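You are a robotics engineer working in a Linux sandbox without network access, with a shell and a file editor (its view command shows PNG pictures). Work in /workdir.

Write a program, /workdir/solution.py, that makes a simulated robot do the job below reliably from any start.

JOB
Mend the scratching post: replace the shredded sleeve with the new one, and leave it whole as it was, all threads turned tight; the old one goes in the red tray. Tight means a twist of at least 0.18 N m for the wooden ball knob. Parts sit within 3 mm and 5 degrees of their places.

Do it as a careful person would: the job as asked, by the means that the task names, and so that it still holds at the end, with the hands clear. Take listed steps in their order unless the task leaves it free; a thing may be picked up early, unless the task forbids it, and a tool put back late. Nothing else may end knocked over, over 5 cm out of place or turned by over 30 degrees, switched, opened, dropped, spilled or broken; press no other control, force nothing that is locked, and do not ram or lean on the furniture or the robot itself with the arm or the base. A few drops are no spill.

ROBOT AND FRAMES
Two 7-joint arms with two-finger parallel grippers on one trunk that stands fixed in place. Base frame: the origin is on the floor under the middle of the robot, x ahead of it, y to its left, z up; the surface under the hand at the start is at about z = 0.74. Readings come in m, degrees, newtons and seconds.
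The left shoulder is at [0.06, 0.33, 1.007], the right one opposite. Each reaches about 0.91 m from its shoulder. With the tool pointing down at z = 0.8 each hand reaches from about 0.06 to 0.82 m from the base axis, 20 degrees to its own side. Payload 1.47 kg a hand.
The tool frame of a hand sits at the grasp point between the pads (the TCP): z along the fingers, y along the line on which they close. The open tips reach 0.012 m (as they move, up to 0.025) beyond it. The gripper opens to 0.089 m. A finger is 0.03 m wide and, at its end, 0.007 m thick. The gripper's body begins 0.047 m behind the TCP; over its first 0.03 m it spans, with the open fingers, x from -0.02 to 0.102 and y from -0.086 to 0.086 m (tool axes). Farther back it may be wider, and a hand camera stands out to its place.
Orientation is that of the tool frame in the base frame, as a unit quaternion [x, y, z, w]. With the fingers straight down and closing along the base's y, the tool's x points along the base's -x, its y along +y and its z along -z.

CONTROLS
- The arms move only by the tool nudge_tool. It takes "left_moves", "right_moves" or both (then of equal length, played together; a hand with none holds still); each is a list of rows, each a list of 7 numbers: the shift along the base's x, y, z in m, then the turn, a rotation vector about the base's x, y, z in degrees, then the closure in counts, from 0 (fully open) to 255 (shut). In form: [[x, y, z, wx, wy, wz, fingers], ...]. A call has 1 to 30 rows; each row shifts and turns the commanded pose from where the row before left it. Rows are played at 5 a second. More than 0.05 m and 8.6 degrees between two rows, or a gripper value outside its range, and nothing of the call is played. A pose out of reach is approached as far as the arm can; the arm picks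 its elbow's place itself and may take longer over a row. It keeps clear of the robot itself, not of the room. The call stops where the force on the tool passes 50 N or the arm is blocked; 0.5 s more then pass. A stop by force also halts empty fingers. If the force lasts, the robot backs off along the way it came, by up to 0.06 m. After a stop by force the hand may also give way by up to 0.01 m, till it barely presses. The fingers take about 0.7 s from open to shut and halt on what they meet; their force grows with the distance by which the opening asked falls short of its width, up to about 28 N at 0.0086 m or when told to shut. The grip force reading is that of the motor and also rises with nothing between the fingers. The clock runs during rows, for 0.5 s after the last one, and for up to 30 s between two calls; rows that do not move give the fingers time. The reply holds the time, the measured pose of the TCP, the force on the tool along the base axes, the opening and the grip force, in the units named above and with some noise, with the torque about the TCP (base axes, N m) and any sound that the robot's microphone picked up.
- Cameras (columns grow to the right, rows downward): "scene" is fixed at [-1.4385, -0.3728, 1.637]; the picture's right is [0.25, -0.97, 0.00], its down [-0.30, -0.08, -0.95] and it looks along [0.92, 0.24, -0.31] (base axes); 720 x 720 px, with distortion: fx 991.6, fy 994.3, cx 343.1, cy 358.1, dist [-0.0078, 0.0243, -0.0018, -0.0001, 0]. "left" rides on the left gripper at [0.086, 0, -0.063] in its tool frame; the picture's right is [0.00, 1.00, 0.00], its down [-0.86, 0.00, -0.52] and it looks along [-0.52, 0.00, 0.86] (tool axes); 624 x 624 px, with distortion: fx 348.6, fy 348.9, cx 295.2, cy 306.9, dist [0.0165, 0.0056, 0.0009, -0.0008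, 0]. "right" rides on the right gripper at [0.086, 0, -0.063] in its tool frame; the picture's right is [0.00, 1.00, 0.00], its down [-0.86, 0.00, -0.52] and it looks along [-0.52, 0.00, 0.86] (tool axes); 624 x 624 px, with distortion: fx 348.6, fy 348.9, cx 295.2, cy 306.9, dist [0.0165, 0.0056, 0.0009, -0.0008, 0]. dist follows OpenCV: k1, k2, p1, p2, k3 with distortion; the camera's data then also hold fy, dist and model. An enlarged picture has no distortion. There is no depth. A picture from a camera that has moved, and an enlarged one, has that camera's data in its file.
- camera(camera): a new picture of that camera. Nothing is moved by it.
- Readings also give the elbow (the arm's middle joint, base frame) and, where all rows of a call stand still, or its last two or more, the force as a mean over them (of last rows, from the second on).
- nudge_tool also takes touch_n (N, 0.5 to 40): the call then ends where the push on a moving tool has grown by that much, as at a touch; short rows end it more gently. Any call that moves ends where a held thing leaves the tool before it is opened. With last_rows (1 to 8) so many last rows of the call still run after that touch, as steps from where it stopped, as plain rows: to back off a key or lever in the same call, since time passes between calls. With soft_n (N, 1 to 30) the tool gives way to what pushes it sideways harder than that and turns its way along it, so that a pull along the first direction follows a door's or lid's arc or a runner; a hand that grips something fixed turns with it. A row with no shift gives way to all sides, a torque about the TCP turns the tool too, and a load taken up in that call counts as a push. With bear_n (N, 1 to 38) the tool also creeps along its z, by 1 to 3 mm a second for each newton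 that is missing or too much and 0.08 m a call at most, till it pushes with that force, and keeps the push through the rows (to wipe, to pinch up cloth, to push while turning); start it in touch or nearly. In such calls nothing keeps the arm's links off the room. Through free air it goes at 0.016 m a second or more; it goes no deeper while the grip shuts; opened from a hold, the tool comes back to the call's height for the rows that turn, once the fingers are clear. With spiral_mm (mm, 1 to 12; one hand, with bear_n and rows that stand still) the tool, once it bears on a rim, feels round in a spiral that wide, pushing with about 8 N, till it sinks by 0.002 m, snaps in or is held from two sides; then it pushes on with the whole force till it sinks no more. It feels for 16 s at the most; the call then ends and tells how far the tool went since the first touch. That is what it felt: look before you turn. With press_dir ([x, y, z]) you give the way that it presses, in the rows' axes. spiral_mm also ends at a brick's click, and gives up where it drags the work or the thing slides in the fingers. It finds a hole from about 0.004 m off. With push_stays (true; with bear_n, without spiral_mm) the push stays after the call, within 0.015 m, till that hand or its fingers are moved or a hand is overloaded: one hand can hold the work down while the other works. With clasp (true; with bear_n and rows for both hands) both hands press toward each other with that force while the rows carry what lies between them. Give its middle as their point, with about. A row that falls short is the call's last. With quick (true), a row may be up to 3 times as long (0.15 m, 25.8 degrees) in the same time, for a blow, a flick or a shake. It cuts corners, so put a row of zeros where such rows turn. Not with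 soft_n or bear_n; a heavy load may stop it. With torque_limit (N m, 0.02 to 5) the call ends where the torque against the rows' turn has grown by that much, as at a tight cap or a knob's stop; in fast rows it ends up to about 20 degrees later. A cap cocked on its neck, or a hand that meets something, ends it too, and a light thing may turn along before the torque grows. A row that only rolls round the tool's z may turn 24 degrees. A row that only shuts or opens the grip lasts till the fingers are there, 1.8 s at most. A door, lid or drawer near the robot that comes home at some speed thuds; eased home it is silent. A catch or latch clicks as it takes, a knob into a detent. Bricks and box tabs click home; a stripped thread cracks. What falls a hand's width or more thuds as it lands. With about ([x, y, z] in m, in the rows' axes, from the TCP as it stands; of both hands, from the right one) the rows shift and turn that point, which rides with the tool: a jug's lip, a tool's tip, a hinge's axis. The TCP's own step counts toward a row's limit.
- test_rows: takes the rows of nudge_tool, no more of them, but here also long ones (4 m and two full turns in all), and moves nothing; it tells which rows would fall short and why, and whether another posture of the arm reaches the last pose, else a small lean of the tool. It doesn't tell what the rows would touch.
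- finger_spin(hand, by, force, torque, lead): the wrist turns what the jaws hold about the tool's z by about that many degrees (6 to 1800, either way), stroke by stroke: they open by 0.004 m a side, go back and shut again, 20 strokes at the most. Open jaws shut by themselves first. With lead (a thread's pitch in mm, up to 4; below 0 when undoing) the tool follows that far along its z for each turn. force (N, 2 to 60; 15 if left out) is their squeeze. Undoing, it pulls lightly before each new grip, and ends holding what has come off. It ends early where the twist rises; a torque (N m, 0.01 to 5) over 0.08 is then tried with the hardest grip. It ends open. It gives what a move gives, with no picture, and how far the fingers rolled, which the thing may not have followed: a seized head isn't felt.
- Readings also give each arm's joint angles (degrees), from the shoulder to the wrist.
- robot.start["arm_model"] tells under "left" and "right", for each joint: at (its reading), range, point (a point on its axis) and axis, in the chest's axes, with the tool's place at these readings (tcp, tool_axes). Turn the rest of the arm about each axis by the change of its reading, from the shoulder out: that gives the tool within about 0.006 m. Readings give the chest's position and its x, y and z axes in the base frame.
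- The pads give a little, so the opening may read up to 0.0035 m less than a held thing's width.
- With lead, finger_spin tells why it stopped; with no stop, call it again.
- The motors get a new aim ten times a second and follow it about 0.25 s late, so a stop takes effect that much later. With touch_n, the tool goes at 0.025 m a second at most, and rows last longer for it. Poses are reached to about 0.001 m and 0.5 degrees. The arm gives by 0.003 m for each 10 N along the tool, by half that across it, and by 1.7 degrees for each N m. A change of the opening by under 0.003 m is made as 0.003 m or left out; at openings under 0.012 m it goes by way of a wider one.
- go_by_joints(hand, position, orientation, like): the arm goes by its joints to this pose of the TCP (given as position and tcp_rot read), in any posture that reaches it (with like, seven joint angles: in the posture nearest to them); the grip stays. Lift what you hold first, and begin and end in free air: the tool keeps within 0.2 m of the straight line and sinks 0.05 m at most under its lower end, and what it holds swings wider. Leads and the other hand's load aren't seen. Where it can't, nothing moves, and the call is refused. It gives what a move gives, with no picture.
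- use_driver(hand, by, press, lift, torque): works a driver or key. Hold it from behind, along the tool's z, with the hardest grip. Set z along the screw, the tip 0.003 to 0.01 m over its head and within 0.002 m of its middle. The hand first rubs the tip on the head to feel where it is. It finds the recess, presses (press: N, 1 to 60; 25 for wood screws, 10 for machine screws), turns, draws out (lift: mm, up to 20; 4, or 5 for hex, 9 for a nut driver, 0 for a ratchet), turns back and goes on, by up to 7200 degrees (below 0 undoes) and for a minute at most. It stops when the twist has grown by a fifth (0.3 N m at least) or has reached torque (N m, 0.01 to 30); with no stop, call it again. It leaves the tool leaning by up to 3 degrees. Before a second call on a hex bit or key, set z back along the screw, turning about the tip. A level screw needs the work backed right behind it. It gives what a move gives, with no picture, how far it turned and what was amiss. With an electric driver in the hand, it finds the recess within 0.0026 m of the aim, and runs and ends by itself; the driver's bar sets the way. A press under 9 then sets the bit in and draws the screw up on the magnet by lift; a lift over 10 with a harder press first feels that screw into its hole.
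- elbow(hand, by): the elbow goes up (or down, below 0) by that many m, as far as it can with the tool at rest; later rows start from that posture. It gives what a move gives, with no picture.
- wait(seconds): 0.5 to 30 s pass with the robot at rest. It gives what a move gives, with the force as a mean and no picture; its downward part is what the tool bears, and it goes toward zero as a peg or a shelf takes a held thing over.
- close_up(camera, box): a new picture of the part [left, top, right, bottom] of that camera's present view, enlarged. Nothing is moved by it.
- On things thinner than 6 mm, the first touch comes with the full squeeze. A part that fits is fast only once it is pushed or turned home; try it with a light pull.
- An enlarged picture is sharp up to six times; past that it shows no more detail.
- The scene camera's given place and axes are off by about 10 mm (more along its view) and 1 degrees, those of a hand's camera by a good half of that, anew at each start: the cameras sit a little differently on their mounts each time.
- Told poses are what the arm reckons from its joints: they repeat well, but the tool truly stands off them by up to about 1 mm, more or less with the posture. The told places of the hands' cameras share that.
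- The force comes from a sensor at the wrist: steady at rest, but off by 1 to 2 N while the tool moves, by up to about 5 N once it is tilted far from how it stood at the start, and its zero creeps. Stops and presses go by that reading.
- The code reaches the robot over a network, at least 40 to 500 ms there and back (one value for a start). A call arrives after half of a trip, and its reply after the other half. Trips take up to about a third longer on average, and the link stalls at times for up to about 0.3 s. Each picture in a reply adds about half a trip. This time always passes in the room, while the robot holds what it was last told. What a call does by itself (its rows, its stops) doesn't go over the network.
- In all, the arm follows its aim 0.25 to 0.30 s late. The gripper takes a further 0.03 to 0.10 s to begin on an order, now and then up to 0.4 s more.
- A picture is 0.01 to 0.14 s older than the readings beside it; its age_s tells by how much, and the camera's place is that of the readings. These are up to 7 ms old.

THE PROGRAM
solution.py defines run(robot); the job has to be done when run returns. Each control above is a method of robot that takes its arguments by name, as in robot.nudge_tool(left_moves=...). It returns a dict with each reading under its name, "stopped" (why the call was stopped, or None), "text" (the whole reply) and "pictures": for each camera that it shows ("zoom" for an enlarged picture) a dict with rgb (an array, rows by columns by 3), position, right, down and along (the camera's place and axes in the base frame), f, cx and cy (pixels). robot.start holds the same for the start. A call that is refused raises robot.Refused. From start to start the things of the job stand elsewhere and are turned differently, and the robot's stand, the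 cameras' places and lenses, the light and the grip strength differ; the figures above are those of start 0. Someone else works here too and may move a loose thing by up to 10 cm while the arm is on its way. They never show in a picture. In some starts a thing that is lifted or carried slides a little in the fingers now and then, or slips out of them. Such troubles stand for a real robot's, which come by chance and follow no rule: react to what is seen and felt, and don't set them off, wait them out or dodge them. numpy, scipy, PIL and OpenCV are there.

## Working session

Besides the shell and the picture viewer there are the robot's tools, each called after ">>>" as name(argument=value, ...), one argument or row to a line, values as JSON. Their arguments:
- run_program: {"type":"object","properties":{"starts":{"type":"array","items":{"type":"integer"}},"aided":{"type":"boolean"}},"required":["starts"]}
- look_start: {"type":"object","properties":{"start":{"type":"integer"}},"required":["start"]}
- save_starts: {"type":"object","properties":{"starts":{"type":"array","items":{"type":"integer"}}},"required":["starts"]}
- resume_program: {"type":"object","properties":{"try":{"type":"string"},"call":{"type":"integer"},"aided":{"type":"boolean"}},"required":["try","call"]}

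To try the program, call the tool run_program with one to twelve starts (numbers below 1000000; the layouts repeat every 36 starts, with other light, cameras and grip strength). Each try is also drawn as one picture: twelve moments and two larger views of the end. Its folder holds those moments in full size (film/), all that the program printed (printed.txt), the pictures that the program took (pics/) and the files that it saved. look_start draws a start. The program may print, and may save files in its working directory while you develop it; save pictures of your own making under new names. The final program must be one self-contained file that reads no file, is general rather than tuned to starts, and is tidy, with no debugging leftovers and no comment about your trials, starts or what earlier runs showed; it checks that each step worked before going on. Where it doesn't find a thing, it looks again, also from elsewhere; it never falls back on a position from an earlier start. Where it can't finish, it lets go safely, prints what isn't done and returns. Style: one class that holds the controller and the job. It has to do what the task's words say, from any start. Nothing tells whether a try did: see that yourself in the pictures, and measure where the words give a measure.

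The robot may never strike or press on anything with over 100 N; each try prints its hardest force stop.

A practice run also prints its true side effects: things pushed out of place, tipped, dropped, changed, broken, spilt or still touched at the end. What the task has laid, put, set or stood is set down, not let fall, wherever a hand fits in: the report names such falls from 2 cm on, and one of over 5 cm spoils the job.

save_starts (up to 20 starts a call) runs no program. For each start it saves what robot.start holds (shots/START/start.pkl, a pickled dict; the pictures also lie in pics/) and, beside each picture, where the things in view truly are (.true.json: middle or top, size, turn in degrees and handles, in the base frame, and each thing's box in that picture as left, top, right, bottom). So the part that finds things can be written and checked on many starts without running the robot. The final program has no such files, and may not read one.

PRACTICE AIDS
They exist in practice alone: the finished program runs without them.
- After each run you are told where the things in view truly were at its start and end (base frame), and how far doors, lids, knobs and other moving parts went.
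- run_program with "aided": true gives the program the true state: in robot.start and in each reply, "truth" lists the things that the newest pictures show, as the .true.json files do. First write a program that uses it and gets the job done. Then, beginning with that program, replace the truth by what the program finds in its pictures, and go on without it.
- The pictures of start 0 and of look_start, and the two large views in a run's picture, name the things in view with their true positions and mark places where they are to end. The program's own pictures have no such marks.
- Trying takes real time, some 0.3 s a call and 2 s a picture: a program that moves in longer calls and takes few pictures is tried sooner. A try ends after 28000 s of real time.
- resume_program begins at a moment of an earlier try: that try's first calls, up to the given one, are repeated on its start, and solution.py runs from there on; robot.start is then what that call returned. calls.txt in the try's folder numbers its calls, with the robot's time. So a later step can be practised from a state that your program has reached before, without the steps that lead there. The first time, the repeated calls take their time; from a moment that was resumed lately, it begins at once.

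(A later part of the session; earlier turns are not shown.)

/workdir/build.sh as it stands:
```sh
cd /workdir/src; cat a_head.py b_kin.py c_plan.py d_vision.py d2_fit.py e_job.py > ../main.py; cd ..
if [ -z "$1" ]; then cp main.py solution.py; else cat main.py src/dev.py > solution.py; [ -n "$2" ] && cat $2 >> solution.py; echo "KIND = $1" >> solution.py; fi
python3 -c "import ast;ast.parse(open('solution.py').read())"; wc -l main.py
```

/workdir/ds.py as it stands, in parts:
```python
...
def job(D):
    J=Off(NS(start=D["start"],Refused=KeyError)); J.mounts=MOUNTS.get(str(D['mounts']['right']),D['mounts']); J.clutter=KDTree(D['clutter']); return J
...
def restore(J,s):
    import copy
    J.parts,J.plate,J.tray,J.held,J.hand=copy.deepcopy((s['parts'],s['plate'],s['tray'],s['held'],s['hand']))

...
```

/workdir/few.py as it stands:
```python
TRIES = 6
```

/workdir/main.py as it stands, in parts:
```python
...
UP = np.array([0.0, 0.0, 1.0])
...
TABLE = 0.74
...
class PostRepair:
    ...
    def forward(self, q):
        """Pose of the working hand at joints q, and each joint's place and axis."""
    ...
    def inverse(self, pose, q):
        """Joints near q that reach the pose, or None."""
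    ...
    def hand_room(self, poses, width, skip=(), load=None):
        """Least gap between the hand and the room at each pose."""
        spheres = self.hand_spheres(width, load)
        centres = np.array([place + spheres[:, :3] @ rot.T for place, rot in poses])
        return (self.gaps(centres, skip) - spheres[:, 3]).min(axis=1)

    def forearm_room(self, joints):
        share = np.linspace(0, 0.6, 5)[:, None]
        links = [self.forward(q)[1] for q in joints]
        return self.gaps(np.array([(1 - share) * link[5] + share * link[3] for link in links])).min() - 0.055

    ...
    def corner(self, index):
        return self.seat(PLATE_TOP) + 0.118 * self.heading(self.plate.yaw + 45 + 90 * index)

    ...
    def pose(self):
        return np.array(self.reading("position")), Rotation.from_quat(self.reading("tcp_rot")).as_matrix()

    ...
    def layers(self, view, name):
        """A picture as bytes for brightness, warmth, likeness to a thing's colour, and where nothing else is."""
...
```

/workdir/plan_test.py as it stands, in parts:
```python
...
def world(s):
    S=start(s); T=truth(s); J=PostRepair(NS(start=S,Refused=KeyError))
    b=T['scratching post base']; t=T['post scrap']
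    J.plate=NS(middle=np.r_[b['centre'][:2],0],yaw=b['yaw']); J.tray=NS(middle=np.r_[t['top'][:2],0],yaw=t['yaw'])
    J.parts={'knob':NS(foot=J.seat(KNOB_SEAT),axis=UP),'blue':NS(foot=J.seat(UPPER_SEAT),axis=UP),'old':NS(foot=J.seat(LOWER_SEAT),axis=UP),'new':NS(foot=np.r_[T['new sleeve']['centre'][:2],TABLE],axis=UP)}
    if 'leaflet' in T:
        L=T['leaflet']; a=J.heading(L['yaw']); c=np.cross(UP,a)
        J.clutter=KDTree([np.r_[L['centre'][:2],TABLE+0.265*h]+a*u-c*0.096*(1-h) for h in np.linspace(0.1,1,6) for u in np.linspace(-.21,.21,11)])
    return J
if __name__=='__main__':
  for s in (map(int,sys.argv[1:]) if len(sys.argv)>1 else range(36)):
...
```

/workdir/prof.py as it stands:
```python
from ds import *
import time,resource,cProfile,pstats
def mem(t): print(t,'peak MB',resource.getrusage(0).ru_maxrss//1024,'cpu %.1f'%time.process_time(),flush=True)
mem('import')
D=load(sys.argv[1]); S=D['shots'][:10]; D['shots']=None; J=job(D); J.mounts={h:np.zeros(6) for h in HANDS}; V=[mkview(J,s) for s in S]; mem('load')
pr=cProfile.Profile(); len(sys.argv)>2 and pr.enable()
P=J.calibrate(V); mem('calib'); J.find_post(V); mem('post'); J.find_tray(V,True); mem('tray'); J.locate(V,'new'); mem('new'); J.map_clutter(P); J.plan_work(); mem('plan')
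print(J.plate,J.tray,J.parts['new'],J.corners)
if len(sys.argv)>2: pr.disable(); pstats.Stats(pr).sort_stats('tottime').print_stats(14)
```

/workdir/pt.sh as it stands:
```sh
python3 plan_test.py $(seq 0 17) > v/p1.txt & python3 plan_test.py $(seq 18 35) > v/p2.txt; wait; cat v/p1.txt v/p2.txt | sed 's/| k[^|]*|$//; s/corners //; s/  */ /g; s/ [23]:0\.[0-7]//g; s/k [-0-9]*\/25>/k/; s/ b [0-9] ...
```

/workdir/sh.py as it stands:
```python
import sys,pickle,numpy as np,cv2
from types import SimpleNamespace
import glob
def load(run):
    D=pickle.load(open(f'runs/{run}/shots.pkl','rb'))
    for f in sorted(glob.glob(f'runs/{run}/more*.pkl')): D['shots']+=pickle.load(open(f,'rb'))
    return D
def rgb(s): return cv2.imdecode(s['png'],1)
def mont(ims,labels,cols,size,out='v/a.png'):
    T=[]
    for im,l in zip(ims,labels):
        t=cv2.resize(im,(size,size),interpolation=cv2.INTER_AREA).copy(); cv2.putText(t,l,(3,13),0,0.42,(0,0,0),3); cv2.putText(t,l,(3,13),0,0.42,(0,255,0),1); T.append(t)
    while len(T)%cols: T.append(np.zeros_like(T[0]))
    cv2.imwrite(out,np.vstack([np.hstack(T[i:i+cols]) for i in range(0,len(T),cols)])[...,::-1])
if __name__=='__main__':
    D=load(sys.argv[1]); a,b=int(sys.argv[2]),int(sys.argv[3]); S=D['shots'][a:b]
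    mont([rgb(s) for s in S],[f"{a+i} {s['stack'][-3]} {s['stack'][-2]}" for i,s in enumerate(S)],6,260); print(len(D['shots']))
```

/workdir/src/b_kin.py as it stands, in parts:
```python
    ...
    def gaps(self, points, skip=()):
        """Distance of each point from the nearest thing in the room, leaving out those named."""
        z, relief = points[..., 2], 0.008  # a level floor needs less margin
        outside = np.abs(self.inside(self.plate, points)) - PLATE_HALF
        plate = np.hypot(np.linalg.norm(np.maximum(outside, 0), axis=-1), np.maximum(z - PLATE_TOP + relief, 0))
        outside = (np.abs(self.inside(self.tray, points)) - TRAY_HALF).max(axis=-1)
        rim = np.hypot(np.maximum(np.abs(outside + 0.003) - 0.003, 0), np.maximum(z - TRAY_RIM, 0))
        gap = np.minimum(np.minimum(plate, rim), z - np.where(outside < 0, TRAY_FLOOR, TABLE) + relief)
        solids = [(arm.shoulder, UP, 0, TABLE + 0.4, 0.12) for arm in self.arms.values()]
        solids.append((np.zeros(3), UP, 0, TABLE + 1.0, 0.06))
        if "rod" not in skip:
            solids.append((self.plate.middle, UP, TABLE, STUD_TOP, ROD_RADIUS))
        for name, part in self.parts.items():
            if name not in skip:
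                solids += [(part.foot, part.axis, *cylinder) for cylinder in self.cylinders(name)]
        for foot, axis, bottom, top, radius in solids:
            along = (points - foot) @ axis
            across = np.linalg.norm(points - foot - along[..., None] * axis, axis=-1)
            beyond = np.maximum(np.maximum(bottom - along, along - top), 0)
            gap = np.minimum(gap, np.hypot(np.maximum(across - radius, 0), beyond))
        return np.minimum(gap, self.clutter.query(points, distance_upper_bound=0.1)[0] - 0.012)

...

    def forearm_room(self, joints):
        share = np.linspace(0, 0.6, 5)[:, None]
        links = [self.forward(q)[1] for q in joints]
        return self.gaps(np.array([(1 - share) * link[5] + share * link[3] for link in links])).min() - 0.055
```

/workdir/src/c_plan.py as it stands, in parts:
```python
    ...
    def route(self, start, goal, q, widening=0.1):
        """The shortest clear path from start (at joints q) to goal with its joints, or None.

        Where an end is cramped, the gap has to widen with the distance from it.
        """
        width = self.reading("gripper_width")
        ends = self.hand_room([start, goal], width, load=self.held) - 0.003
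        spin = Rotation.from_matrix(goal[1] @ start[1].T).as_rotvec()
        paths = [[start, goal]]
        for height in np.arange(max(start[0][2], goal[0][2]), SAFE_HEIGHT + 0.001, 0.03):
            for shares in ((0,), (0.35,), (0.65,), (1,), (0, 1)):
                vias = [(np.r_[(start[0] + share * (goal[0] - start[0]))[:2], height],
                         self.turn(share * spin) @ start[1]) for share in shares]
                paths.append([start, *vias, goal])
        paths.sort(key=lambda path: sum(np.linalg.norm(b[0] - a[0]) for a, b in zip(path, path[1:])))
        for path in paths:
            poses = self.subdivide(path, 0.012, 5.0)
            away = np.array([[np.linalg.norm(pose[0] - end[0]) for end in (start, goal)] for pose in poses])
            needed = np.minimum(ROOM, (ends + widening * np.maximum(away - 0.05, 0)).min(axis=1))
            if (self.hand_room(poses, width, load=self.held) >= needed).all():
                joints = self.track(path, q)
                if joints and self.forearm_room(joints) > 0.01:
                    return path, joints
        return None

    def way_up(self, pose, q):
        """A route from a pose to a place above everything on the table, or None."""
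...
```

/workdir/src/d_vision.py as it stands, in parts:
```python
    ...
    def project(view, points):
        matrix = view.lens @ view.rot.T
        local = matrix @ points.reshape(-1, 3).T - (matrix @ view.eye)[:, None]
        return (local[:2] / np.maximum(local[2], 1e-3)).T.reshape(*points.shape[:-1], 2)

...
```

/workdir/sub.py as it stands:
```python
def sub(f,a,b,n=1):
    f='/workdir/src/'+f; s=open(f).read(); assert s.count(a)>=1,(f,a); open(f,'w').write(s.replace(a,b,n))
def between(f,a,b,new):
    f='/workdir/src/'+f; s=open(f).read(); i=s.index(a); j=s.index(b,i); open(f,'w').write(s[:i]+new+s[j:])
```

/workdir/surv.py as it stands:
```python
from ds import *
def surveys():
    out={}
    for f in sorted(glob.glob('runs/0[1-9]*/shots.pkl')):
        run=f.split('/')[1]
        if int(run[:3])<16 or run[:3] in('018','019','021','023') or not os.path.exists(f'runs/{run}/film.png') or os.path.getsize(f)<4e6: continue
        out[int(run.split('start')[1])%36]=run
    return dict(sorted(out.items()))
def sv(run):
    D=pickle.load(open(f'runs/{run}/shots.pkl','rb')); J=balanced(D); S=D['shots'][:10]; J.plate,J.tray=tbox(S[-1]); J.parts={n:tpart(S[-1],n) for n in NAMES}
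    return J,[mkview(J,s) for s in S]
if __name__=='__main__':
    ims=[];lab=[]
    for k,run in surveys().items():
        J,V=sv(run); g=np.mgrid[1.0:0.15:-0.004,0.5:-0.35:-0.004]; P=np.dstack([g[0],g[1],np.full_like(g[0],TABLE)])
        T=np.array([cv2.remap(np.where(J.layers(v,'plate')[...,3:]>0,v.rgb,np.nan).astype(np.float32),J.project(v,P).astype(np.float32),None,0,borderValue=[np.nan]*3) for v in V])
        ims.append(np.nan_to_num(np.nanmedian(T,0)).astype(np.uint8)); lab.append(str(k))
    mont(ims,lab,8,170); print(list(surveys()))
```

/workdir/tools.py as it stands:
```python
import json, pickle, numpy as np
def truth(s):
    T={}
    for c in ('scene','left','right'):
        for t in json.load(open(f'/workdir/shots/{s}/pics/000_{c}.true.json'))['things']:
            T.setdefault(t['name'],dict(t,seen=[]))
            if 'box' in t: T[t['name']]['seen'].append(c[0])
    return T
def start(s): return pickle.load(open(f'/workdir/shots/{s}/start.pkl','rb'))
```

```bash
cd /workdir && python3 - <<'E'
s=open('plan_test.py').read()
s=s.replace("    return J\nif __name__","    import os,pickle\n    if os.path.exists(f'v/clutter{s}.pkl'): J.clutter=KDTree(pickle.load(open(f'v/clutter{s}.pkl','rb')))\n    return J\nif __name__")
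open('plan_test.py','w').write(s)
E
time bash pt.sh
```

```text
 0 l 0 k219 b309| k 160/24 |b 90/55 | o -20/36> 10/36 | n -10/30> -20/36 | b 90/55 
 1 l 0 k232 b142| k 180/30 | b -20/58> -10/46 | o 100/38> 90/32 | n 90/40> 100/38 | b -40/30> -20/58 
 2 l 0 k200 b110| k 150/30 | b -20/58> -10/31 | o 100/39> 130/24 | n 100/40> 100/39 | b -10/31> -20/58 
 3 r 0 k194 b284| k-120/30 |b 70/59 | o -40/36> -40/37 | n -10/40> -40/36 | b 70/59 
 4 r 0 k121 b301| k 180/27 |b 70/46 | o -20/39> -10/40 | n -40/40> -20/39 | b 70/46 
 5 l 0 k128 b218| k 180/30 |b 110/36 | o 130/28> 110/20 | n 110/29> 130/28 | b 110/36 
 6 l 0 k242 b152| k-170/30 | b -20/58> -10/61 | o 100/37> 140/22 | n 90/40> 100/37 | b -10/46> -20/58 
 7 r 0 k294 b114| k-120/30 | b -40/58> -30/31 | o 70/39> 110/21 | n 100/40> 70/39 | b -40/31> -40/58 
 8 l 0 k225 b135| k 170/30 | b -20/58> -10/38 | o 100/36> 80/24 | n 100/40> 100/36 | b -10/38> -20/58 
 9 l 0 k242 b332| k-170/30 |b 80/36 | o -20/39> 10/40 | n -20/40> -20/39 | b 80/36 
10 l 0 k121 b301| k 170/30 |b 90/61 | o -20/39> 20/31 | n -10/21> -10/37n| b 90/61 
11 l 0 k226 b316| k 170/30 |b 90/49 | o -20/36> 20/34 | n -10/33> -20/20 | b 90/49 
12 l 0 k139 b319| k 90/30 |b 100/55 | o -0/32> 130/33 NOROUTE | n -10/40> 10/33 | b 100/55 
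13 l 0 k246 b336| k-170/30 |b 80/35 | o -20/40> 10/25 | n -10/29> -20/22 | b 80/35 
14 l 0 k137 b47| k 180/29 | b -20/58> -40/22 | o 100/42> 130/25 | n 120/40> 100/42 | b -40/22> -20/58 
15 l 0 k233 b323| k-170/27 |b 90/45 | o -30/39> -10/41 | n -20/21> -30/39 | b 90/45 
16 r 0 k303 b123| k-110/30 | b -30/58> -20/33 | o 80/40> 140/28 | n 120/40> 80/40 | b -20/33> -30/58 
17 l 0 k227 b317| k 180/30 |b 90/49 | o -20/36> 10/40 | n -20/35> -40/40 | b 90/49 
18 l 0 k230 b140| k 170/25 | b -20/58> -10/44 | o 110/36> 130/30 | n 90/40> 100/37 | b -10/44> -20/58 
19 l 0 k221 b311| k 170/30 |b 90/53 | o -20/36> -0/33 | n -10/30> -30/37 | b 90/53 
20 l 0 k223 b133| k 170/30 | b -30/58> -20/41 | o 90/38> 100/33 | n 130/40> 90/38 | b -20/34> -30/58 
21 l 0 k232 b142| k 180/30 | b -20/58> -0/33 | o 100/38> 120/30 | n 110/40> 100/38 | b -30/29> -20/58 
22 l 0 k241 b151| k-170/30 | b -20/58> -10/43 | o 100/39> 140/22 | n 120/40> 100/39 | b -10/41> -20/58 
23 r 0 k237 b327| k-170/30 |b 80/38 | o -30/40> -10/40 | n -30/38> -30/40 | b 80/38 
24 l 0 k225 b315| k 170/30 |b 90/50 | o -20/36> -0/38 | n -10/39> -30/33 | b 90/50 
25 r 0 k215 b125| k 170/30 | b -40/58> -20/34 | o 80/39> 110/21 | n 110/37> 80/39 | b -40/34> -40/58 
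26 l 0 k210 b120| k 160/30 | b -20/58> -10/34 | o 110/39> 100/31 | n 90/40> 100/37 | b -30/33> -20/58 
27 r 0 k305 b125| k-110/30 | b -30/58> -20/32 | o 80/39> 110/25 | n 100/40> 80/39 | b -40/31> -30/58 
28 r 0 k180 b90| k-130/25 | b -40/58> -30/33 | o 80/39> 80/29 | n 120/40> 80/39 | b -40/30> -40/58 
29 l 0 k205 b295| k 150/30 |b 80/58 | o -20/39> -0/36 | n -20/26> -30/36 | b 80/58 
30 l 0 k94 b274| k 150/24 |b 80/62 | o -30/36> -10/36 | n -20/32> -20/36 | b 80/62 
31 r 0 k233 b323| k 180/30 |b 80/39 | o -40/40> -20/40 | n -40/36> -40/40 | b 80/39 
32 l 0 k111 b291| k 160/30 |b 80/61 | o -30/39> -0/28 | n -60/23> -20/32 | b 80/61 
33 r 0 k292 b112| k-120/30 | b -40/58> -20/34 | o 70/40> 120/20 | n 100/40> 70/40 | b -20/34> -40/58 
34 r 0 k106 b286| k 160/30 |b 80/62 | o -30/39> -10/40 | n -20/40> -30/39 | b 80/62 
35 r 0 k205 b115| k 160/30 | b -40/58> -30/32 | o 80/36> 100/23 | n 130/40> 80/36 | b -30/32> -40/58 
real	3m0.199s
user	5m28.638s
sys	0m0.855s
```

```bash
cd /workdir && grep -n "PRINT\|PICK\|PUT\|BACKOFF" runs/029_start116/log.txt | head -40; grep -n -B8 -A12 "PRINT Setback" runs/029_start116/log.txt | cut -c1-220 | head -70
```

```text
16:PICK knob
49:PUT knob corner
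58:PICK blue
73:PUT blue corner
82:PICK old
96:PUT old tray
106:PICK new
107:PRINT Setback: there is no clear way up for the arm.
113:BACKOFF
116:PRINT Setback: there is no clear way up for the arm.
122:BACKOFF
125:PRINT Setback: there is no clear way up for the arm.
131:BACKOFF
147:PICK new
159:PUT new rod
176:PICK blue
189:PUT blue rod
212:PICK knob
227:PUT knob rod
259:BACKOFF
264:PRINT The post is mended.
99-   V tray #24 1 err [0.1 -3.0] yaw -0.9 tray:0.78
100-   426.7 r nudge_3  p[0.3492, 0.0815, 0.8666] F[-0.5, -1.5, -0.3] w0.0554 q[39, 4, 14, 138, 110, 20, 49]  
101-   429.5 r nudge_10 {'touch_n': 4} p[0.3494, 0.0812, 0.8256] F[-0.6, -1.6, -0.2] w0.0554 q[39, 11, 13, 137, 120, 22, 36]  
102-   431.3 r nudge_9 {'touch_n': 4} p[0.3492, 0.0816, 0.8213] F[-0.4, -1.7, 1.4] w0.0554 q[39, 12, 13, 136, 121, 22, 35] stopped in row 5 (right hand): the force on the tool changed by as much as was asked; the command
103-   432.9 r nudge_2  p[0.3492, 0.0807, 0.8212] F[-0.1, -1.6, 0.7] w0.0889 q[39, 12, 13, 137, 121, 22, 35]  
104-   434.9 r nudge_6  p[0.3392, 0.0275, 0.87] F[-0.5, -1.5, 0.6] w0.0889 q[36, -4, 12, 148, 107, 25, 49]  
105-   V recheck #25 old moved 2.6 err [0.7 0.2 0.0] tilt 0.0/0 old:0.48
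106-PICK new
107:PRINT Setback: there is no clear way up for the arm.
108-  File "solution.py", line 1038, in approach
109-       ~~~~~~~~~~~^^^^^^^^^^^^^^^^^^^^^^^^^^^^^^^^^^^^^^^^^^^^^^^^^^^^^^^
110-    self.rise()
111-  File "solution.py", line 510, in rise
112-
113-BACKOFF
114-   441.1 r nudge_2  p[0.3393, 0.0277, 0.8699] F[-0.3, -1.7, 0.5] w0.0889 q[36, -4, 12, 148, 107, 25, 49]  
115-   443.6 r nudge_8 {'touch_n': 6} p[0.3398, 0.0273, 0.9001] F[-0.3, -1.4, 0.5] w0.0889 q[36, -10, 12, 149, 99, 25, 59]  
116:PRINT Setback: there is no clear way up for the arm.
117-  File "solution.py", line 1308, in back_off
118-                                             ~~~~~~~~~~~~~~~~^^
119-    self.rise()
120-  File "solution.py", line 510, in rise
121-
122-BACKOFF
123-   446.9 r nudge_2  p[0.3398, 0.0273, 0.9] F[-0.3, -1.5, 0.5] w0.0889 q[36, -10, 12, 149, 99, 25, 59]  
124-   449.3 r nudge_8 {'touch_n': 6} p[0.3397, 0.0275, 0.9304] F[-0.5, -1.4, 0.5] w0.0889 q[36, -15, 12, 150, 90, 26, 69]  
125:PRINT Setback: there is no clear way up for the arm.
126-  File "solution.py", line 1308, in back_off
127-                                             ~~~~~~~~~~~~~~~~^^
128-    self.rise()
129-  File "solution.py", line 510, in rise
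130-
131-BACKOFF
132-   452.4 r nudge_2  p[0.3397, 0.0276, 0.9304] F[-0.4, -1.6, 0.7] w0.0889 q[36, -15, 12, 150, 90, 26, 69]  
133-   454.8 r nudge_8 {'touch_n': 6} p[0.3397, 0.0274, 0.9611] F[-0.4, -1.3, 0.8] w0.0889 q[35, -19, 12, 150, 81, 28, 79]  
134-   456.8 r nudge_6  p[0.3395, 0.0269, 1.1605] F[-0.3, -1.3, 0.6] w0.0889 q[26, -33, 12, 132, 50, 51, 115]  
135-   463.1 r go_by_  p[0.3433, -0.1061, 1.1799] F[-0.2, -0.5, 0.8] w0.0889 q[38, -18, 0, 100, 0, 98, -157]  
136-   466.3 r go_by_  p[0.3437, 0.0144, 1.1802] F[0.0, -0.2, 0.7] w0.0889 q[41, 3, 7, 77, 6, 105, -131]  
137-   469.5 r go_by_  p[0.3635, 0.1144, 1.1498] F[-0.2, -0.6, 0.1] w0.0889 q[43, 20, 8, 61, 12, 102, -102]  
```

```bash
cd /workdir && bash build.sh Dev few.py && cat > t11.py <<'E'
from ds import *
D=load('029_start116'); J=job(D); s=D['shots'][24]; restore(J,s); print(s['stack'],s['tool'][0])
print(np.degrees(J.arms['right'].limits).T)
q=np.radians([36,-4,12,148,107,25,49]); pose=s['tool']; J.state=dict(J.state); J.state['right_gripper_width']=0.0889
print(J.forward(q)[0][0], J.hand_room([pose],0.0889), J.forearm_room([q]))
for dz in np.arange(0,0.3,0.03):
    p=(pose[0]+dz*UP,pose[1]); q2=J.inverse(p,q); 
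    print(round(dz,2), None if q2 is None else np.degrees(q2).round(), J.hand_room([p],0.0889), q2 is not None and J.forearm_room([q2]), q2 is not None and J.forward(q2)[1][[3,5]].round(2).tolist())
    if q2 is not None: q=q2
print(J.plate,J.tray,J.parts)
E
python3 t11.py
```

```text
1254 main.py
['bring', 'put', 'put', 'leave', 'recheck', 'recheck', 'look'] [0.339 0.028 0.87 ]
[[-169. -110. -169.    3. -169.  -70. -169.]
 [ 169.  112.  169.  175.  169.  140.  169.]]
[0.341 0.029 0.869] [0.027] 0.012300896637105506
0.0 [ 36.  -4.  12. 148. 107.  25.  49.] [0.027] 0.010598585052085586 [[0.08, -0.3, 1.3], [0.26, -0.11, 1.07]]
0.03 [ 36. -10.  12. 149.  99.  25.  59.] [0.041] 0.005888802788462322 [[0.05, -0.32, 1.3], [0.25, -0.12, 1.09]]
0.06 [ 36. -15.  12. 150.  90.  26.  69.] [0.063] 0.007589739528937815 [[0.03, -0.34, 1.3], [0.24, -0.12, 1.11]]
0.09 [ 36. -19.  11. 150.  81.  27.  79.] [0.089] 0.013532618441021917 [[0.02, -0.35, 1.3], [0.24, -0.13, 1.13]]
0.12 [ 35. -23.  11. 149.  73.  30.  88.] [0.116] 0.016659101371077907 [[-0.0, -0.36, 1.3], [0.23, -0.14, 1.16]]
0.15 [ 33. -26.  11. 147.  67.  33.  95.] [0.144] 0.025341971738462567 [[-0.02, -0.37, 1.29], [0.23, -0.15, 1.18]]
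0.18 [ 32. -29.  12. 145.  61.  37. 101.] [0.154] 0.03790854475516347 [[-0.03, -0.37, 1.29], [0.23, -0.15, 1.2]]
0.21 [ 30. -31.  11. 142.  57.  40. 106.] [0.167] 0.0529796247511082 [[-0.04, -0.37, 1.29], [0.23, -0.15, 1.23]]
0.24 [ 29. -32.  11. 139.  54.  44. 110.] [0.18] 0.0696941334433733 [[-0.04, -0.37, 1.28], [0.23, -0.16, 1.25]]
0.27 [ 28. -32.  11. 135.  51.  48. 114.] [0.18] 0.086445896532725 [[-0.04, -0.37, 1.28], [0.24, -0.16, 1.28]]
namespace(middle=array([0.566, 0.092, 0.   ]), yaw=np.float64(0.0)) namespace(middle=array([0.35 , 0.085, 0.   ]), yaw=np.float64(7.067347429198265)) {'new': namespace(foot=array([ 0.396, -0.088,  0.74 ]), axis=array([0., 0., 1.]), quality=np.float64(0.8070889364382199)), 'knob': namespace(foot=array([0.482, 0.009, 0.764]), axis=array([0., 0., 1.]), quality=np.float64(0.6136155724525452)), 'blue': namespace(foot=array([0.483, 0.177, 0.764]), axis=array([0., 0., 1.]), quality=np.float64(0.8110878467559814)), 'old': namespace(foot=array([0.35 , 0.086, 0.744]), axis=array([0., 0., 1.]))}
```

```bash
cd /workdir && python3 - <<'E'
from tools import *
import collections,pickle,os
from scipy.spatial import KDTree
work=('scratching post base','post scrap','new sleeve','blue sleeve','shredded sleeve','wooden ball knob')
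c=collections.Counter()
for s in range(36):
    T=truth(s)
    for n,t in T.items():
        if n not in work: c[(n,tuple(np.round(t.get('size',[0]),3)))]+=1
for k,v in c.items(): print(k,v)
print(truth(9))
E
```

```text
('red tray', (np.float64(0.12), np.float64(0.16), np.float64(0.025))) 12
('leaflet', (np.float64(0.42), np.float64(0.193), np.float64(0.265))) 5
{'scratching post base': {'name': 'scratching post base', 'centre': [0.654, 0.14, 0.861], 'size': [0.22, 0.22, 0.242], 'yaw': 17.0, 'tilt': 0, 'foot_top_z': [0.74, 0.982], 'box': [252, 448, 417, 597], 'seen': ['s', 'l', 'r']}, 'new sleeve': {'name': 'new sleeve', 'centre': [0.387, -0.036, 0.791], 'size': [0.056, 0.056, 0.102], 'yaw': -2.0, 'tilt': 0, 'foot_top_z': [0.74, 0.842], 'box': [209, 358, 245, 417], 'seen': ['s', 'l', 'r']}, 'blue sleeve': {'name': 'blue sleeve', 'centre': [0.654, 0.14, 0.917], 'size': [0.056, 0.056, 0.102], 'yaw': 17.0, 'tilt': 0, 'foot_top_z': [0.866, 0.968], 'box': [311, 433, 351, 489], 'seen': ['s', 'l', 'r']}, 'wooden ball knob': {'name': 'wooden ball knob', 'centre': [0.654, 0.14, 0.997], 'size': [0.056, 0.056, 0.059], 'yaw': 17.0, 'tilt': 0, 'foot_top_z': [0.968, 1.027], 'box': [310, 396, 351, 445], 'seen': ['s', 'l', 'r']}, 'shredded sleeve': {'name': 'shredded sleeve', 'centre': [0.654, 0.14, 0.815], 'size': [0.056, 0.056, 0.102], 'yaw': 17.0, 'tilt': 0, 'foot_top_z': [0.764, 0.866], 'box': [312, 474, 352, 527], 'seen': ['s', 'l', 'r']}, 'post scrap': {'name': 'post scrap', 'top': [0.392, 0.161, 0.744], 'size': [0.114, 0.154], 'yaw': -158.0, 'seen': []}, 'red tray': {'name': 'red tray', 'centre': [0.392, 0.161, 0.752], 'size': [0.12, 0.16, 0.025], 'yaw': -158.0, 'tilt': 0, 'foot_top_z': [0.74, 0.765], 'box': [285, 362, 384, 434], 'seen': ['s', 'l', 'r']}}
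```

```bash
cd /workdir && cat > t12.py <<'E'
from surv import *
ims=[];lab=[]
R=surveys()
for k in map(int,sys.argv[1:]):
    J,V=sv(R[k]); st=0.002; g=np.mgrid[1.0:0.15:-st,0.5:-0.35:-st]; P=np.dstack([g[0],g[1],np.full_like(g[0],TABLE+0.01)])
    T=np.array([cv2.remap(np.where(J.layers(v,'plate')[...,3:]>0,v.rgb,np.nan).astype(np.float32),J.project(v,P).astype(np.float32),None,0,borderValue=[np.nan]*3) for v in V])
    im=np.nan_to_num(np.nanmedian(T,0)).astype(np.uint8)
    C=pickle.load(open(f'v/clutter{k}.pkl','rb'))
    for x,y in np.unique(C[:,:2],axis=0): cv2.circle(im,(int((0.5-y)/st),int((1.0-x)/st)),1,(0,255,0),-1)
    for i in range(4):
        x,y,_=J.corner(i); cv2.circle(im,(int((0.5-y)/st),int((1.0-x)/st)),14,(255,0,255),1)
    ims.append(im); lab.append(str(k))
mont(ims,lab,3,425)
E
python3 t12.py 9 12 14 11 25 28 2>/dev/null
```

```text
(no output)
```

View /workdir/v/a.png

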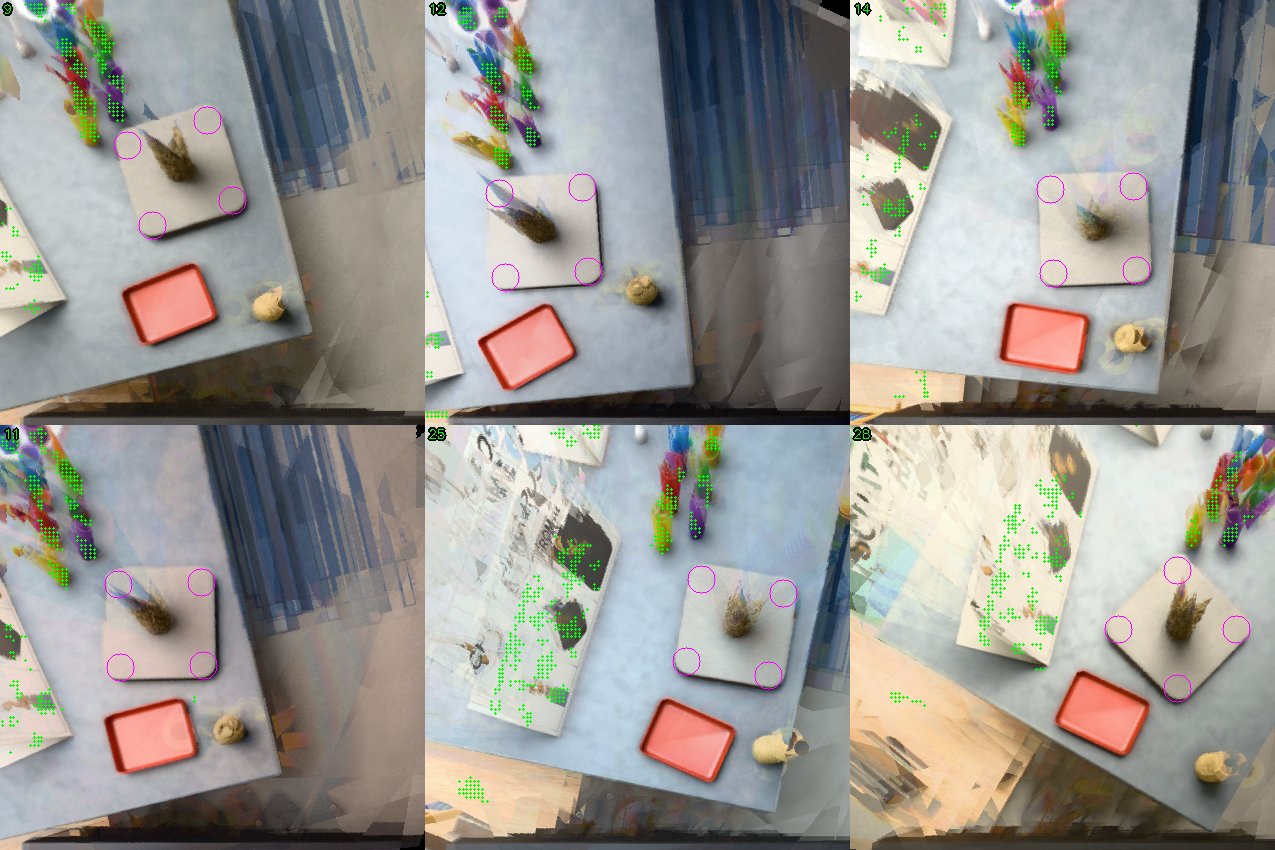

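```bash
cd /workdir && python3 - <<'E'
from sub import *
sub('b_kin.py','''        solids = [(arm.shoulder, UP, 0, TABLE + 0.4, 0.12) for arm in self.arms.values()]
''','''        solids = [(arm.shoulder, UP, 0, TABLE + 0.4, 0.12) for hand, arm in self.arms.items() if hand not in skip]
''')
sub('b_kin.py','''    def forearm_room(self, joints):''','''    def forearm_room(self, joints, skip=()):''')
sub('b_kin.py','''for link in links])).min() - 0.055''','''for link in links]), skip).min() - 0.055''')
sub('c_plan.py','''self.forearm_room(joints) > 0.01:''','''self.forearm_room(joints, [self.hand]) > 0.005:  # the arm itself avoids its shoulder''')
E
bash build.sh Dev few.py && cat >> t11.py <<'E'
f=J.way_up(pose,np.radians([36,-4,12,148,107,25,49])); print(f and [p[0] for p in f[0]])
E
python3 t11.py | tail -1; sed -i 's/J.find_tray(V,True); mem/J.balance_colours(V); J.find_tray(V,True); mem/; s/J.map_clutter(P);/J.map_clutter(np.vstack([P,J.vivid_things(V)])); mem("clutter");/' prof.py; python3 prof.py 029_start117
```

```text
1254 main.py
[array([0.339, 0.028, 0.87 ]), array([0.339, 0.028, 1.16 ])]
import peak MB 95 cpu 0.4
load peak MB 120 cpu 0.6
calib peak MB 216 cpu 2.9
post peak MB 216 cpu 6.6
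tray peak MB 216 cpu 10.0
new peak MB 216 cpu 11.5
clutter peak MB 219 cpu 11.8
plan peak MB 219 cpu 17.8
namespace(middle=array([0.655, 0.14 , 0.   ]), yaw=np.float64(18.0)) namespace(middle=array([0.391, 0.161, 0.   ]), yaw=np.float64(21.66361800349084)) namespace(foot=array([ 0.386, -0.037,  0.74 ]), axis=array([0., 0., 1.]), quality=np.float64(0.7551292578379313)) {'knob': 2, 'blue': 3}
```

>>> run_program(
  starts=[153,118,119,120,121,122,123,124,125,126],
  aided=true,
)

```text
start 153: the program ran to its end; ended at 785 s after 239 calls; force stops 0; side effects: none; picture: runs/030_start153/film.png
truly, at the start (base frame, m): scratching post base middle [0.654, 0.14, 0.861], turned 17.0 degrees; new sleeve middle [0.387, -0.036, 0.791], turned -2.0 degrees; blue sleeve middle [0.654, 0.14, 0.917], turned 17.0 degrees; wooden ball knob middle [0.654, 0.14, 0.997], turned 17.0 degrees; shredded sleeve middle [0.654, 0.14, 0.815], turned 17.0 degrees; post scrap top [0.392, 0.161, 0.744], turned -158.0 degrees; red tray middle [0.392, 0.161, 0.752], turned -158.0 degrees
truly, at the end (base frame, m): scratching post base middle [0.653, 0.138, 0.861], turned 18.0 degrees; new sleeve middle [0.654, 0.139, 0.815], turned 3.0 degrees; blue sleeve middle [0.654, 0.138, 0.917], turned 20.0 degrees; wooden ball knob middle [0.653, 0.138, 0.997], turned -30.0 degrees; shredded sleeve middle [0.389, 0.162, 0.795], turned 48.0 degrees; post scrap top [0.392, 0.161, 0.744], turned -158.0 degrees
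The post is mended.

start 118: the program ran to its end; ended at 910 s after 269 calls; force stops 0; side effects: none; picture: runs/030_start118/film.png
truly, at the start (base frame, m): scratching post base middle [0.567, 0.088, 0.861], turned -14.0 degrees; new sleeve middle [0.355, 0.048, 0.791], turned -63.0 degrees; blue sleeve middle [0.567, 0.088, 0.917], turned -14.0 degrees; wooden ball knob middle [0.567, 0.088, 0.997], turned -14.0 degrees; shredded sleeve middle [0.567, 0.088, 0.815], turned -14.0 degrees; post scrap top [0.331, 0.189, 0.744], turned 1.0 degrees; red tray middle [0.331, 0.189, 0.752], turned 1.0 degrees
truly, at the end (base frame, m): scratching post base middle [0.567, 0.088, 0.861], turned -14.0 degrees; new sleeve middle [0.568, 0.088, 0.815], turned -42.0 degrees; blue sleeve middle [0.567, 0.088, 0.917], turned -14.0 degrees; wooden ball knob middle [0.567, 0.088, 0.997], turned -66.0 degrees; shredded sleeve middle [0.329, 0.187, 0.795], turned 28.0 degrees; post scrap top [0.331, 0.189, 0.744], turned 1.0 degrees; leaflet middle [0.444, 0.532, 0.873], turned 1.0 degrees
Setback: the shredded sleeve does not come free.
The post is mended.

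start 119: the program ran to its end; ended at 839 s after 263 calls; force stops 0; side effects: none; picture: runs/030_start119/film.png
truly, at the start (base frame, m): scratching post base middle [0.6, 0.178, 0.861], turned 1.0 degrees; new sleeve middle [0.391, 0.043, 0.791], turned 33.0 degrees; blue sleeve middle [0.6, 0.178, 0.917], turned 1.0 degrees; wooden ball knob middle [0.6, 0.178, 0.997], turned 1.0 degrees; shredded sleeve middle [0.6, 0.178, 0.815], turned 1.0 degrees; post scrap top [0.379, 0.197, 0.744], turned 14.0 degrees; red tray middle [0.379, 0.197, 0.752], turned 14.0 degrees
truly, at the end (base frame, m): scratching post base middle [0.601, 0.178, 0.861], turned 1.0 degrees; new sleeve middle [0.602, 0.177, 0.815], turned 19.0 degrees; blue sleeve middle [0.601, 0.179, 0.917], turned 3.0 degrees; wooden ball knob middle [0.601, 0.178, 0.997], turned -31.0 degrees; shredded sleeve middle [0.379, 0.195, 0.795], turned 41.0 degrees; post scrap top [0.379, 0.197, 0.744], turned 14.0 degrees; leaflet middle [0.533, 0.534, 0.873], turned 24.0 degrees
Setback: the knob's thread does not catch.
The post is mended.

start 120: the program ran to its end; ended at 829 s after 268 calls; force stops 0; side effects: none; picture: runs/030_start120/film.png
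truly, at the start (base frame, m): scratching post base middle [0.535, 0.262, 0.861], turned 4.0 degrees; new sleeve middle [0.418, 0.068, 0.791], turned 36.0 degrees; blue sleeve middle [0.535, 0.262, 0.917], turned 4.0 degrees; wooden ball knob middle [0.535, 0.262, 0.997], turned 4.0 degrees; shredded sleeve middle [0.535, 0.262, 0.815], turned 4.0 degrees; post scrap top [0.307, 0.294, 0.744], turned 29.0 degrees; leaflet middle [0.426, 0.582, 0.873], turned 17.0 degrees
truly, at the end (base frame, m): scratching post base middle [0.535, 0.261, 0.861], turned 4.0 degrees; new sleeve middle [0.536, 0.26, 0.815], turned 55.0 degrees; blue sleeve middle [0.536, 0.26, 0.917], turned 4.0 degrees; wooden ball knob middle [0.535, 0.261, 0.997], turned -73.0 degrees; shredded sleeve middle [0.309, 0.293, 0.795], turned 135.0 degrees; post scrap top [0.307, 0.294, 0.744], turned 29.0 degrees; leaflet middle [0.426, 0.582, 0.873], turned 17.0 degrees
Setback: it found no way there; nothing moved.
Setback: it found no way there; nothing moved.
The post is mended.

start 121: the program ran to its end; ended at 741 s after 237 calls; force stops 0; side effects: none; picture: runs/030_start121/film.png
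truly, at the start (base frame, m): scratching post base middle [0.625, 0.16, 0.861], turned 21.0 degrees; new sleeve middle [0.392, 0.037, 0.791], turned -179.0 degrees; blue sleeve middle [0.625, 0.16, 0.917], turned 21.0 degrees; wooden ball knob middle [0.625, 0.16, 0.997], turned 21.0 degrees; shredded sleeve middle [0.625, 0.16, 0.815], turned 21.0 degrees; post scrap top [0.403, 0.178, 0.744], turned 18.0 degrees
truly, at the end (base frame, m): scratching post base middle [0.625, 0.161, 0.861], turned 20.0 degrees; new sleeve middle [0.626, 0.16, 0.815], turned 167.0 degrees; blue sleeve middle [0.625, 0.16, 0.917], turned 13.0 degrees; wooden ball knob middle [0.625, 0.161, 0.997], turned 35.0 degrees; shredded sleeve middle [0.401, 0.18, 0.795], turned 49.0 degrees; post scrap top [0.403, 0.178, 0.744], turned 18.0 degrees; leaflet middle [0.494, 0.513, 0.873], turned -5.0 degrees
The post is mended.

start 122: the program ran to its end; ended at 733 s after 231 calls; force stops 0; side effects: none; picture: runs/030_start122/film.png
truly, at the start (base frame, m): scratching post base middle [0.54, 0.013, 0.861], turned 2.0 degrees; new sleeve middle [0.324, -0.057, 0.791], turned -180.0 degrees; blue sleeve middle [0.54, 0.013, 0.917], turned 2.0 degrees; wooden ball knob middle [0.54, 0.013, 0.997], turned 2.0 degrees; shredded sleeve middle [0.54, 0.013, 0.815], turned 2.0 degrees; post scrap top [0.325, 0.113, 0.744], turned -10.0 degrees
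truly, at the end (base frame, m): scratching post base middle [0.54, 0.013, 0.861], turned 2.0 degrees; new sleeve middle [0.539, 0.013, 0.815], turned 160.0 degrees; blue sleeve middle [0.54, 0.013, 0.917], turned 2.0 degrees; wooden ball knob middle [0.54, 0.013, 0.997], turned 19.0 degrees; shredded sleeve middle [0.329, 0.111, 0.795], turned 32.0 degrees; post scrap top [0.325, 0.113, 0.744], turned -10.0 degrees
The post is mended.

start 123: the program ran to its end; ended at 752 s after 226 calls; force stops 0; side effects: none; picture: runs/030_start123/film.png
truly, at the start (base frame, m): scratching post base middle [0.607, 0.045, 0.861], turned 8.0 degrees; new sleeve middle [0.433, -0.097, 0.791], turned 171.0 degrees; blue sleeve middle [0.607, 0.045, 0.917], turned 8.0 degrees; wooden ball knob middle [0.607, 0.045, 0.997], turned 8.0 degrees; shredded sleeve middle [0.607, 0.045, 0.815], turned 8.0 degrees; post scrap top [0.398, 0.055, 0.744], turned 16.0 degrees
truly, at the end (base frame, m): scratching post base middle [0.607, 0.044, 0.861], turned 8.0 degrees; new sleeve middle [0.607, 0.044, 0.815], turned 173.0 degrees; blue sleeve middle [0.608, 0.043, 0.917], turned 7.0 degrees; wooden ball knob middle [0.607, 0.044, 0.997], turned -29.0 degrees; shredded sleeve middle [0.394, 0.058, 0.795], turned 28.0 degrees; post scrap top [0.398, 0.056, 0.744], turned 16.0 degrees
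The post is mended.

start 124: the program ran to its end; ended at 793 s after 230 calls; force stops 0; side effects: none; picture: runs/030_start124/film.png
truly, at the start (base frame, m): scratching post base middle [0.542, -0.03, 0.861], turned -12.0 degrees; new sleeve middle [0.331, -0.126, 0.791], turned 33.0 degrees; blue sleeve middle [0.542, -0.03, 0.917], turned -12.0 degrees; wooden ball knob middle [0.542, -0.03, 0.997], turned -12.0 degrees; shredded sleeve middle [0.542, -0.03, 0.815], turned -12.0 degrees; post scrap top [0.286, 0.018, 0.744], turned -1.0 degrees; leaflet middle [0.488, 0.343, 0.873], turned -15.0 degrees; red tray middle [0.286, 0.018, 0.752], turned -1.0 degrees
truly, at the end (base frame, m): scratching post base middle [0.542, -0.03, 0.861], turned -12.0 degrees; new sleeve middle [0.542, -0.029, 0.815], turned 3.0 degrees; blue sleeve middle [0.543, -0.029, 0.917], turned -12.0 degrees; wooden ball knob middle [0.542, -0.03, 0.997], turned 4.0 degrees; shredded sleeve middle [0.287, 0.018, 0.795], turned 42.0 degrees; post scrap top [0.286, 0.018, 0.744], turned -1.0 degrees
The post is mended.

start 125: the program ran to its end; ended at 760 s after 237 calls; force stops 0; side effects: none; picture: runs/030_start125/film.png
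truly, at the start (base frame, m): scratching post base middle [0.556, 0.095, 0.861], turned 2.0 degrees; new sleeve middle [0.36, -0.029, 0.791], turned 171.0 degrees; blue sleeve middle [0.556, 0.095, 0.917], turned 2.0 degrees; wooden ball knob middle [0.556, 0.095, 0.997], turned 2.0 degrees; shredded sleeve middle [0.556, 0.095, 0.815], turned 2.0 degrees; post scrap top [0.342, 0.148, 0.744], turned 4.0 degrees
truly, at the end (base frame, m): scratching post base middle [0.556, 0.096, 0.861], turned 2.0 degrees; new sleeve middle [0.557, 0.095, 0.815], turned 151.0 degrees; blue sleeve middle [0.557, 0.096, 0.917], turned 1.0 degrees; wooden ball knob middle [0.556, 0.096, 0.997], turned 18.0 degrees; shredded sleeve middle [0.341, 0.147, 0.795], turned 33.0 degrees; post scrap top [0.342, 0.148, 0.744], turned 4.0 degrees
The post is mended.

start 126: the program ran to its end; ended at 825 s after 231 calls; force stops 0; side effects: none; picture: runs/030_start126/film.png
truly, at the start (base frame, m): scratching post base middle [0.582, 0.131, 0.861], turned 5.0 degrees; new sleeve middle [0.538, -0.067, 0.791], turned 68.0 degrees; blue sleeve middle [0.582, 0.131, 0.917], turned 5.0 degrees; wooden ball knob middle [0.582, 0.131, 0.997], turned 5.0 degrees; shredded sleeve middle [0.582, 0.131, 0.815], turned 5.0 degrees; post scrap top [0.351, -0.005, 0.744], turned -13.0 degrees; leaflet middle [0.6, 0.406, 0.873], turned -2.0 degrees
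truly, at the end (base frame, m): scratching post base middle [0.582, 0.13, 0.861], turned 5.0 degrees; new sleeve middle [0.582, 0.131, 0.815], turned 78.0 degrees; blue sleeve middle [0.583, 0.13, 0.917], turned 5.0 degrees; wooden ball knob middle [0.582, 0.13, 0.997], turned -53.0 degrees; shredded sleeve middle [0.351, -0.004, 0.795], turned -8.0 degrees; post scrap top [0.351, -0.005, 0.744], turned -13.0 degrees
The post is mended.
```

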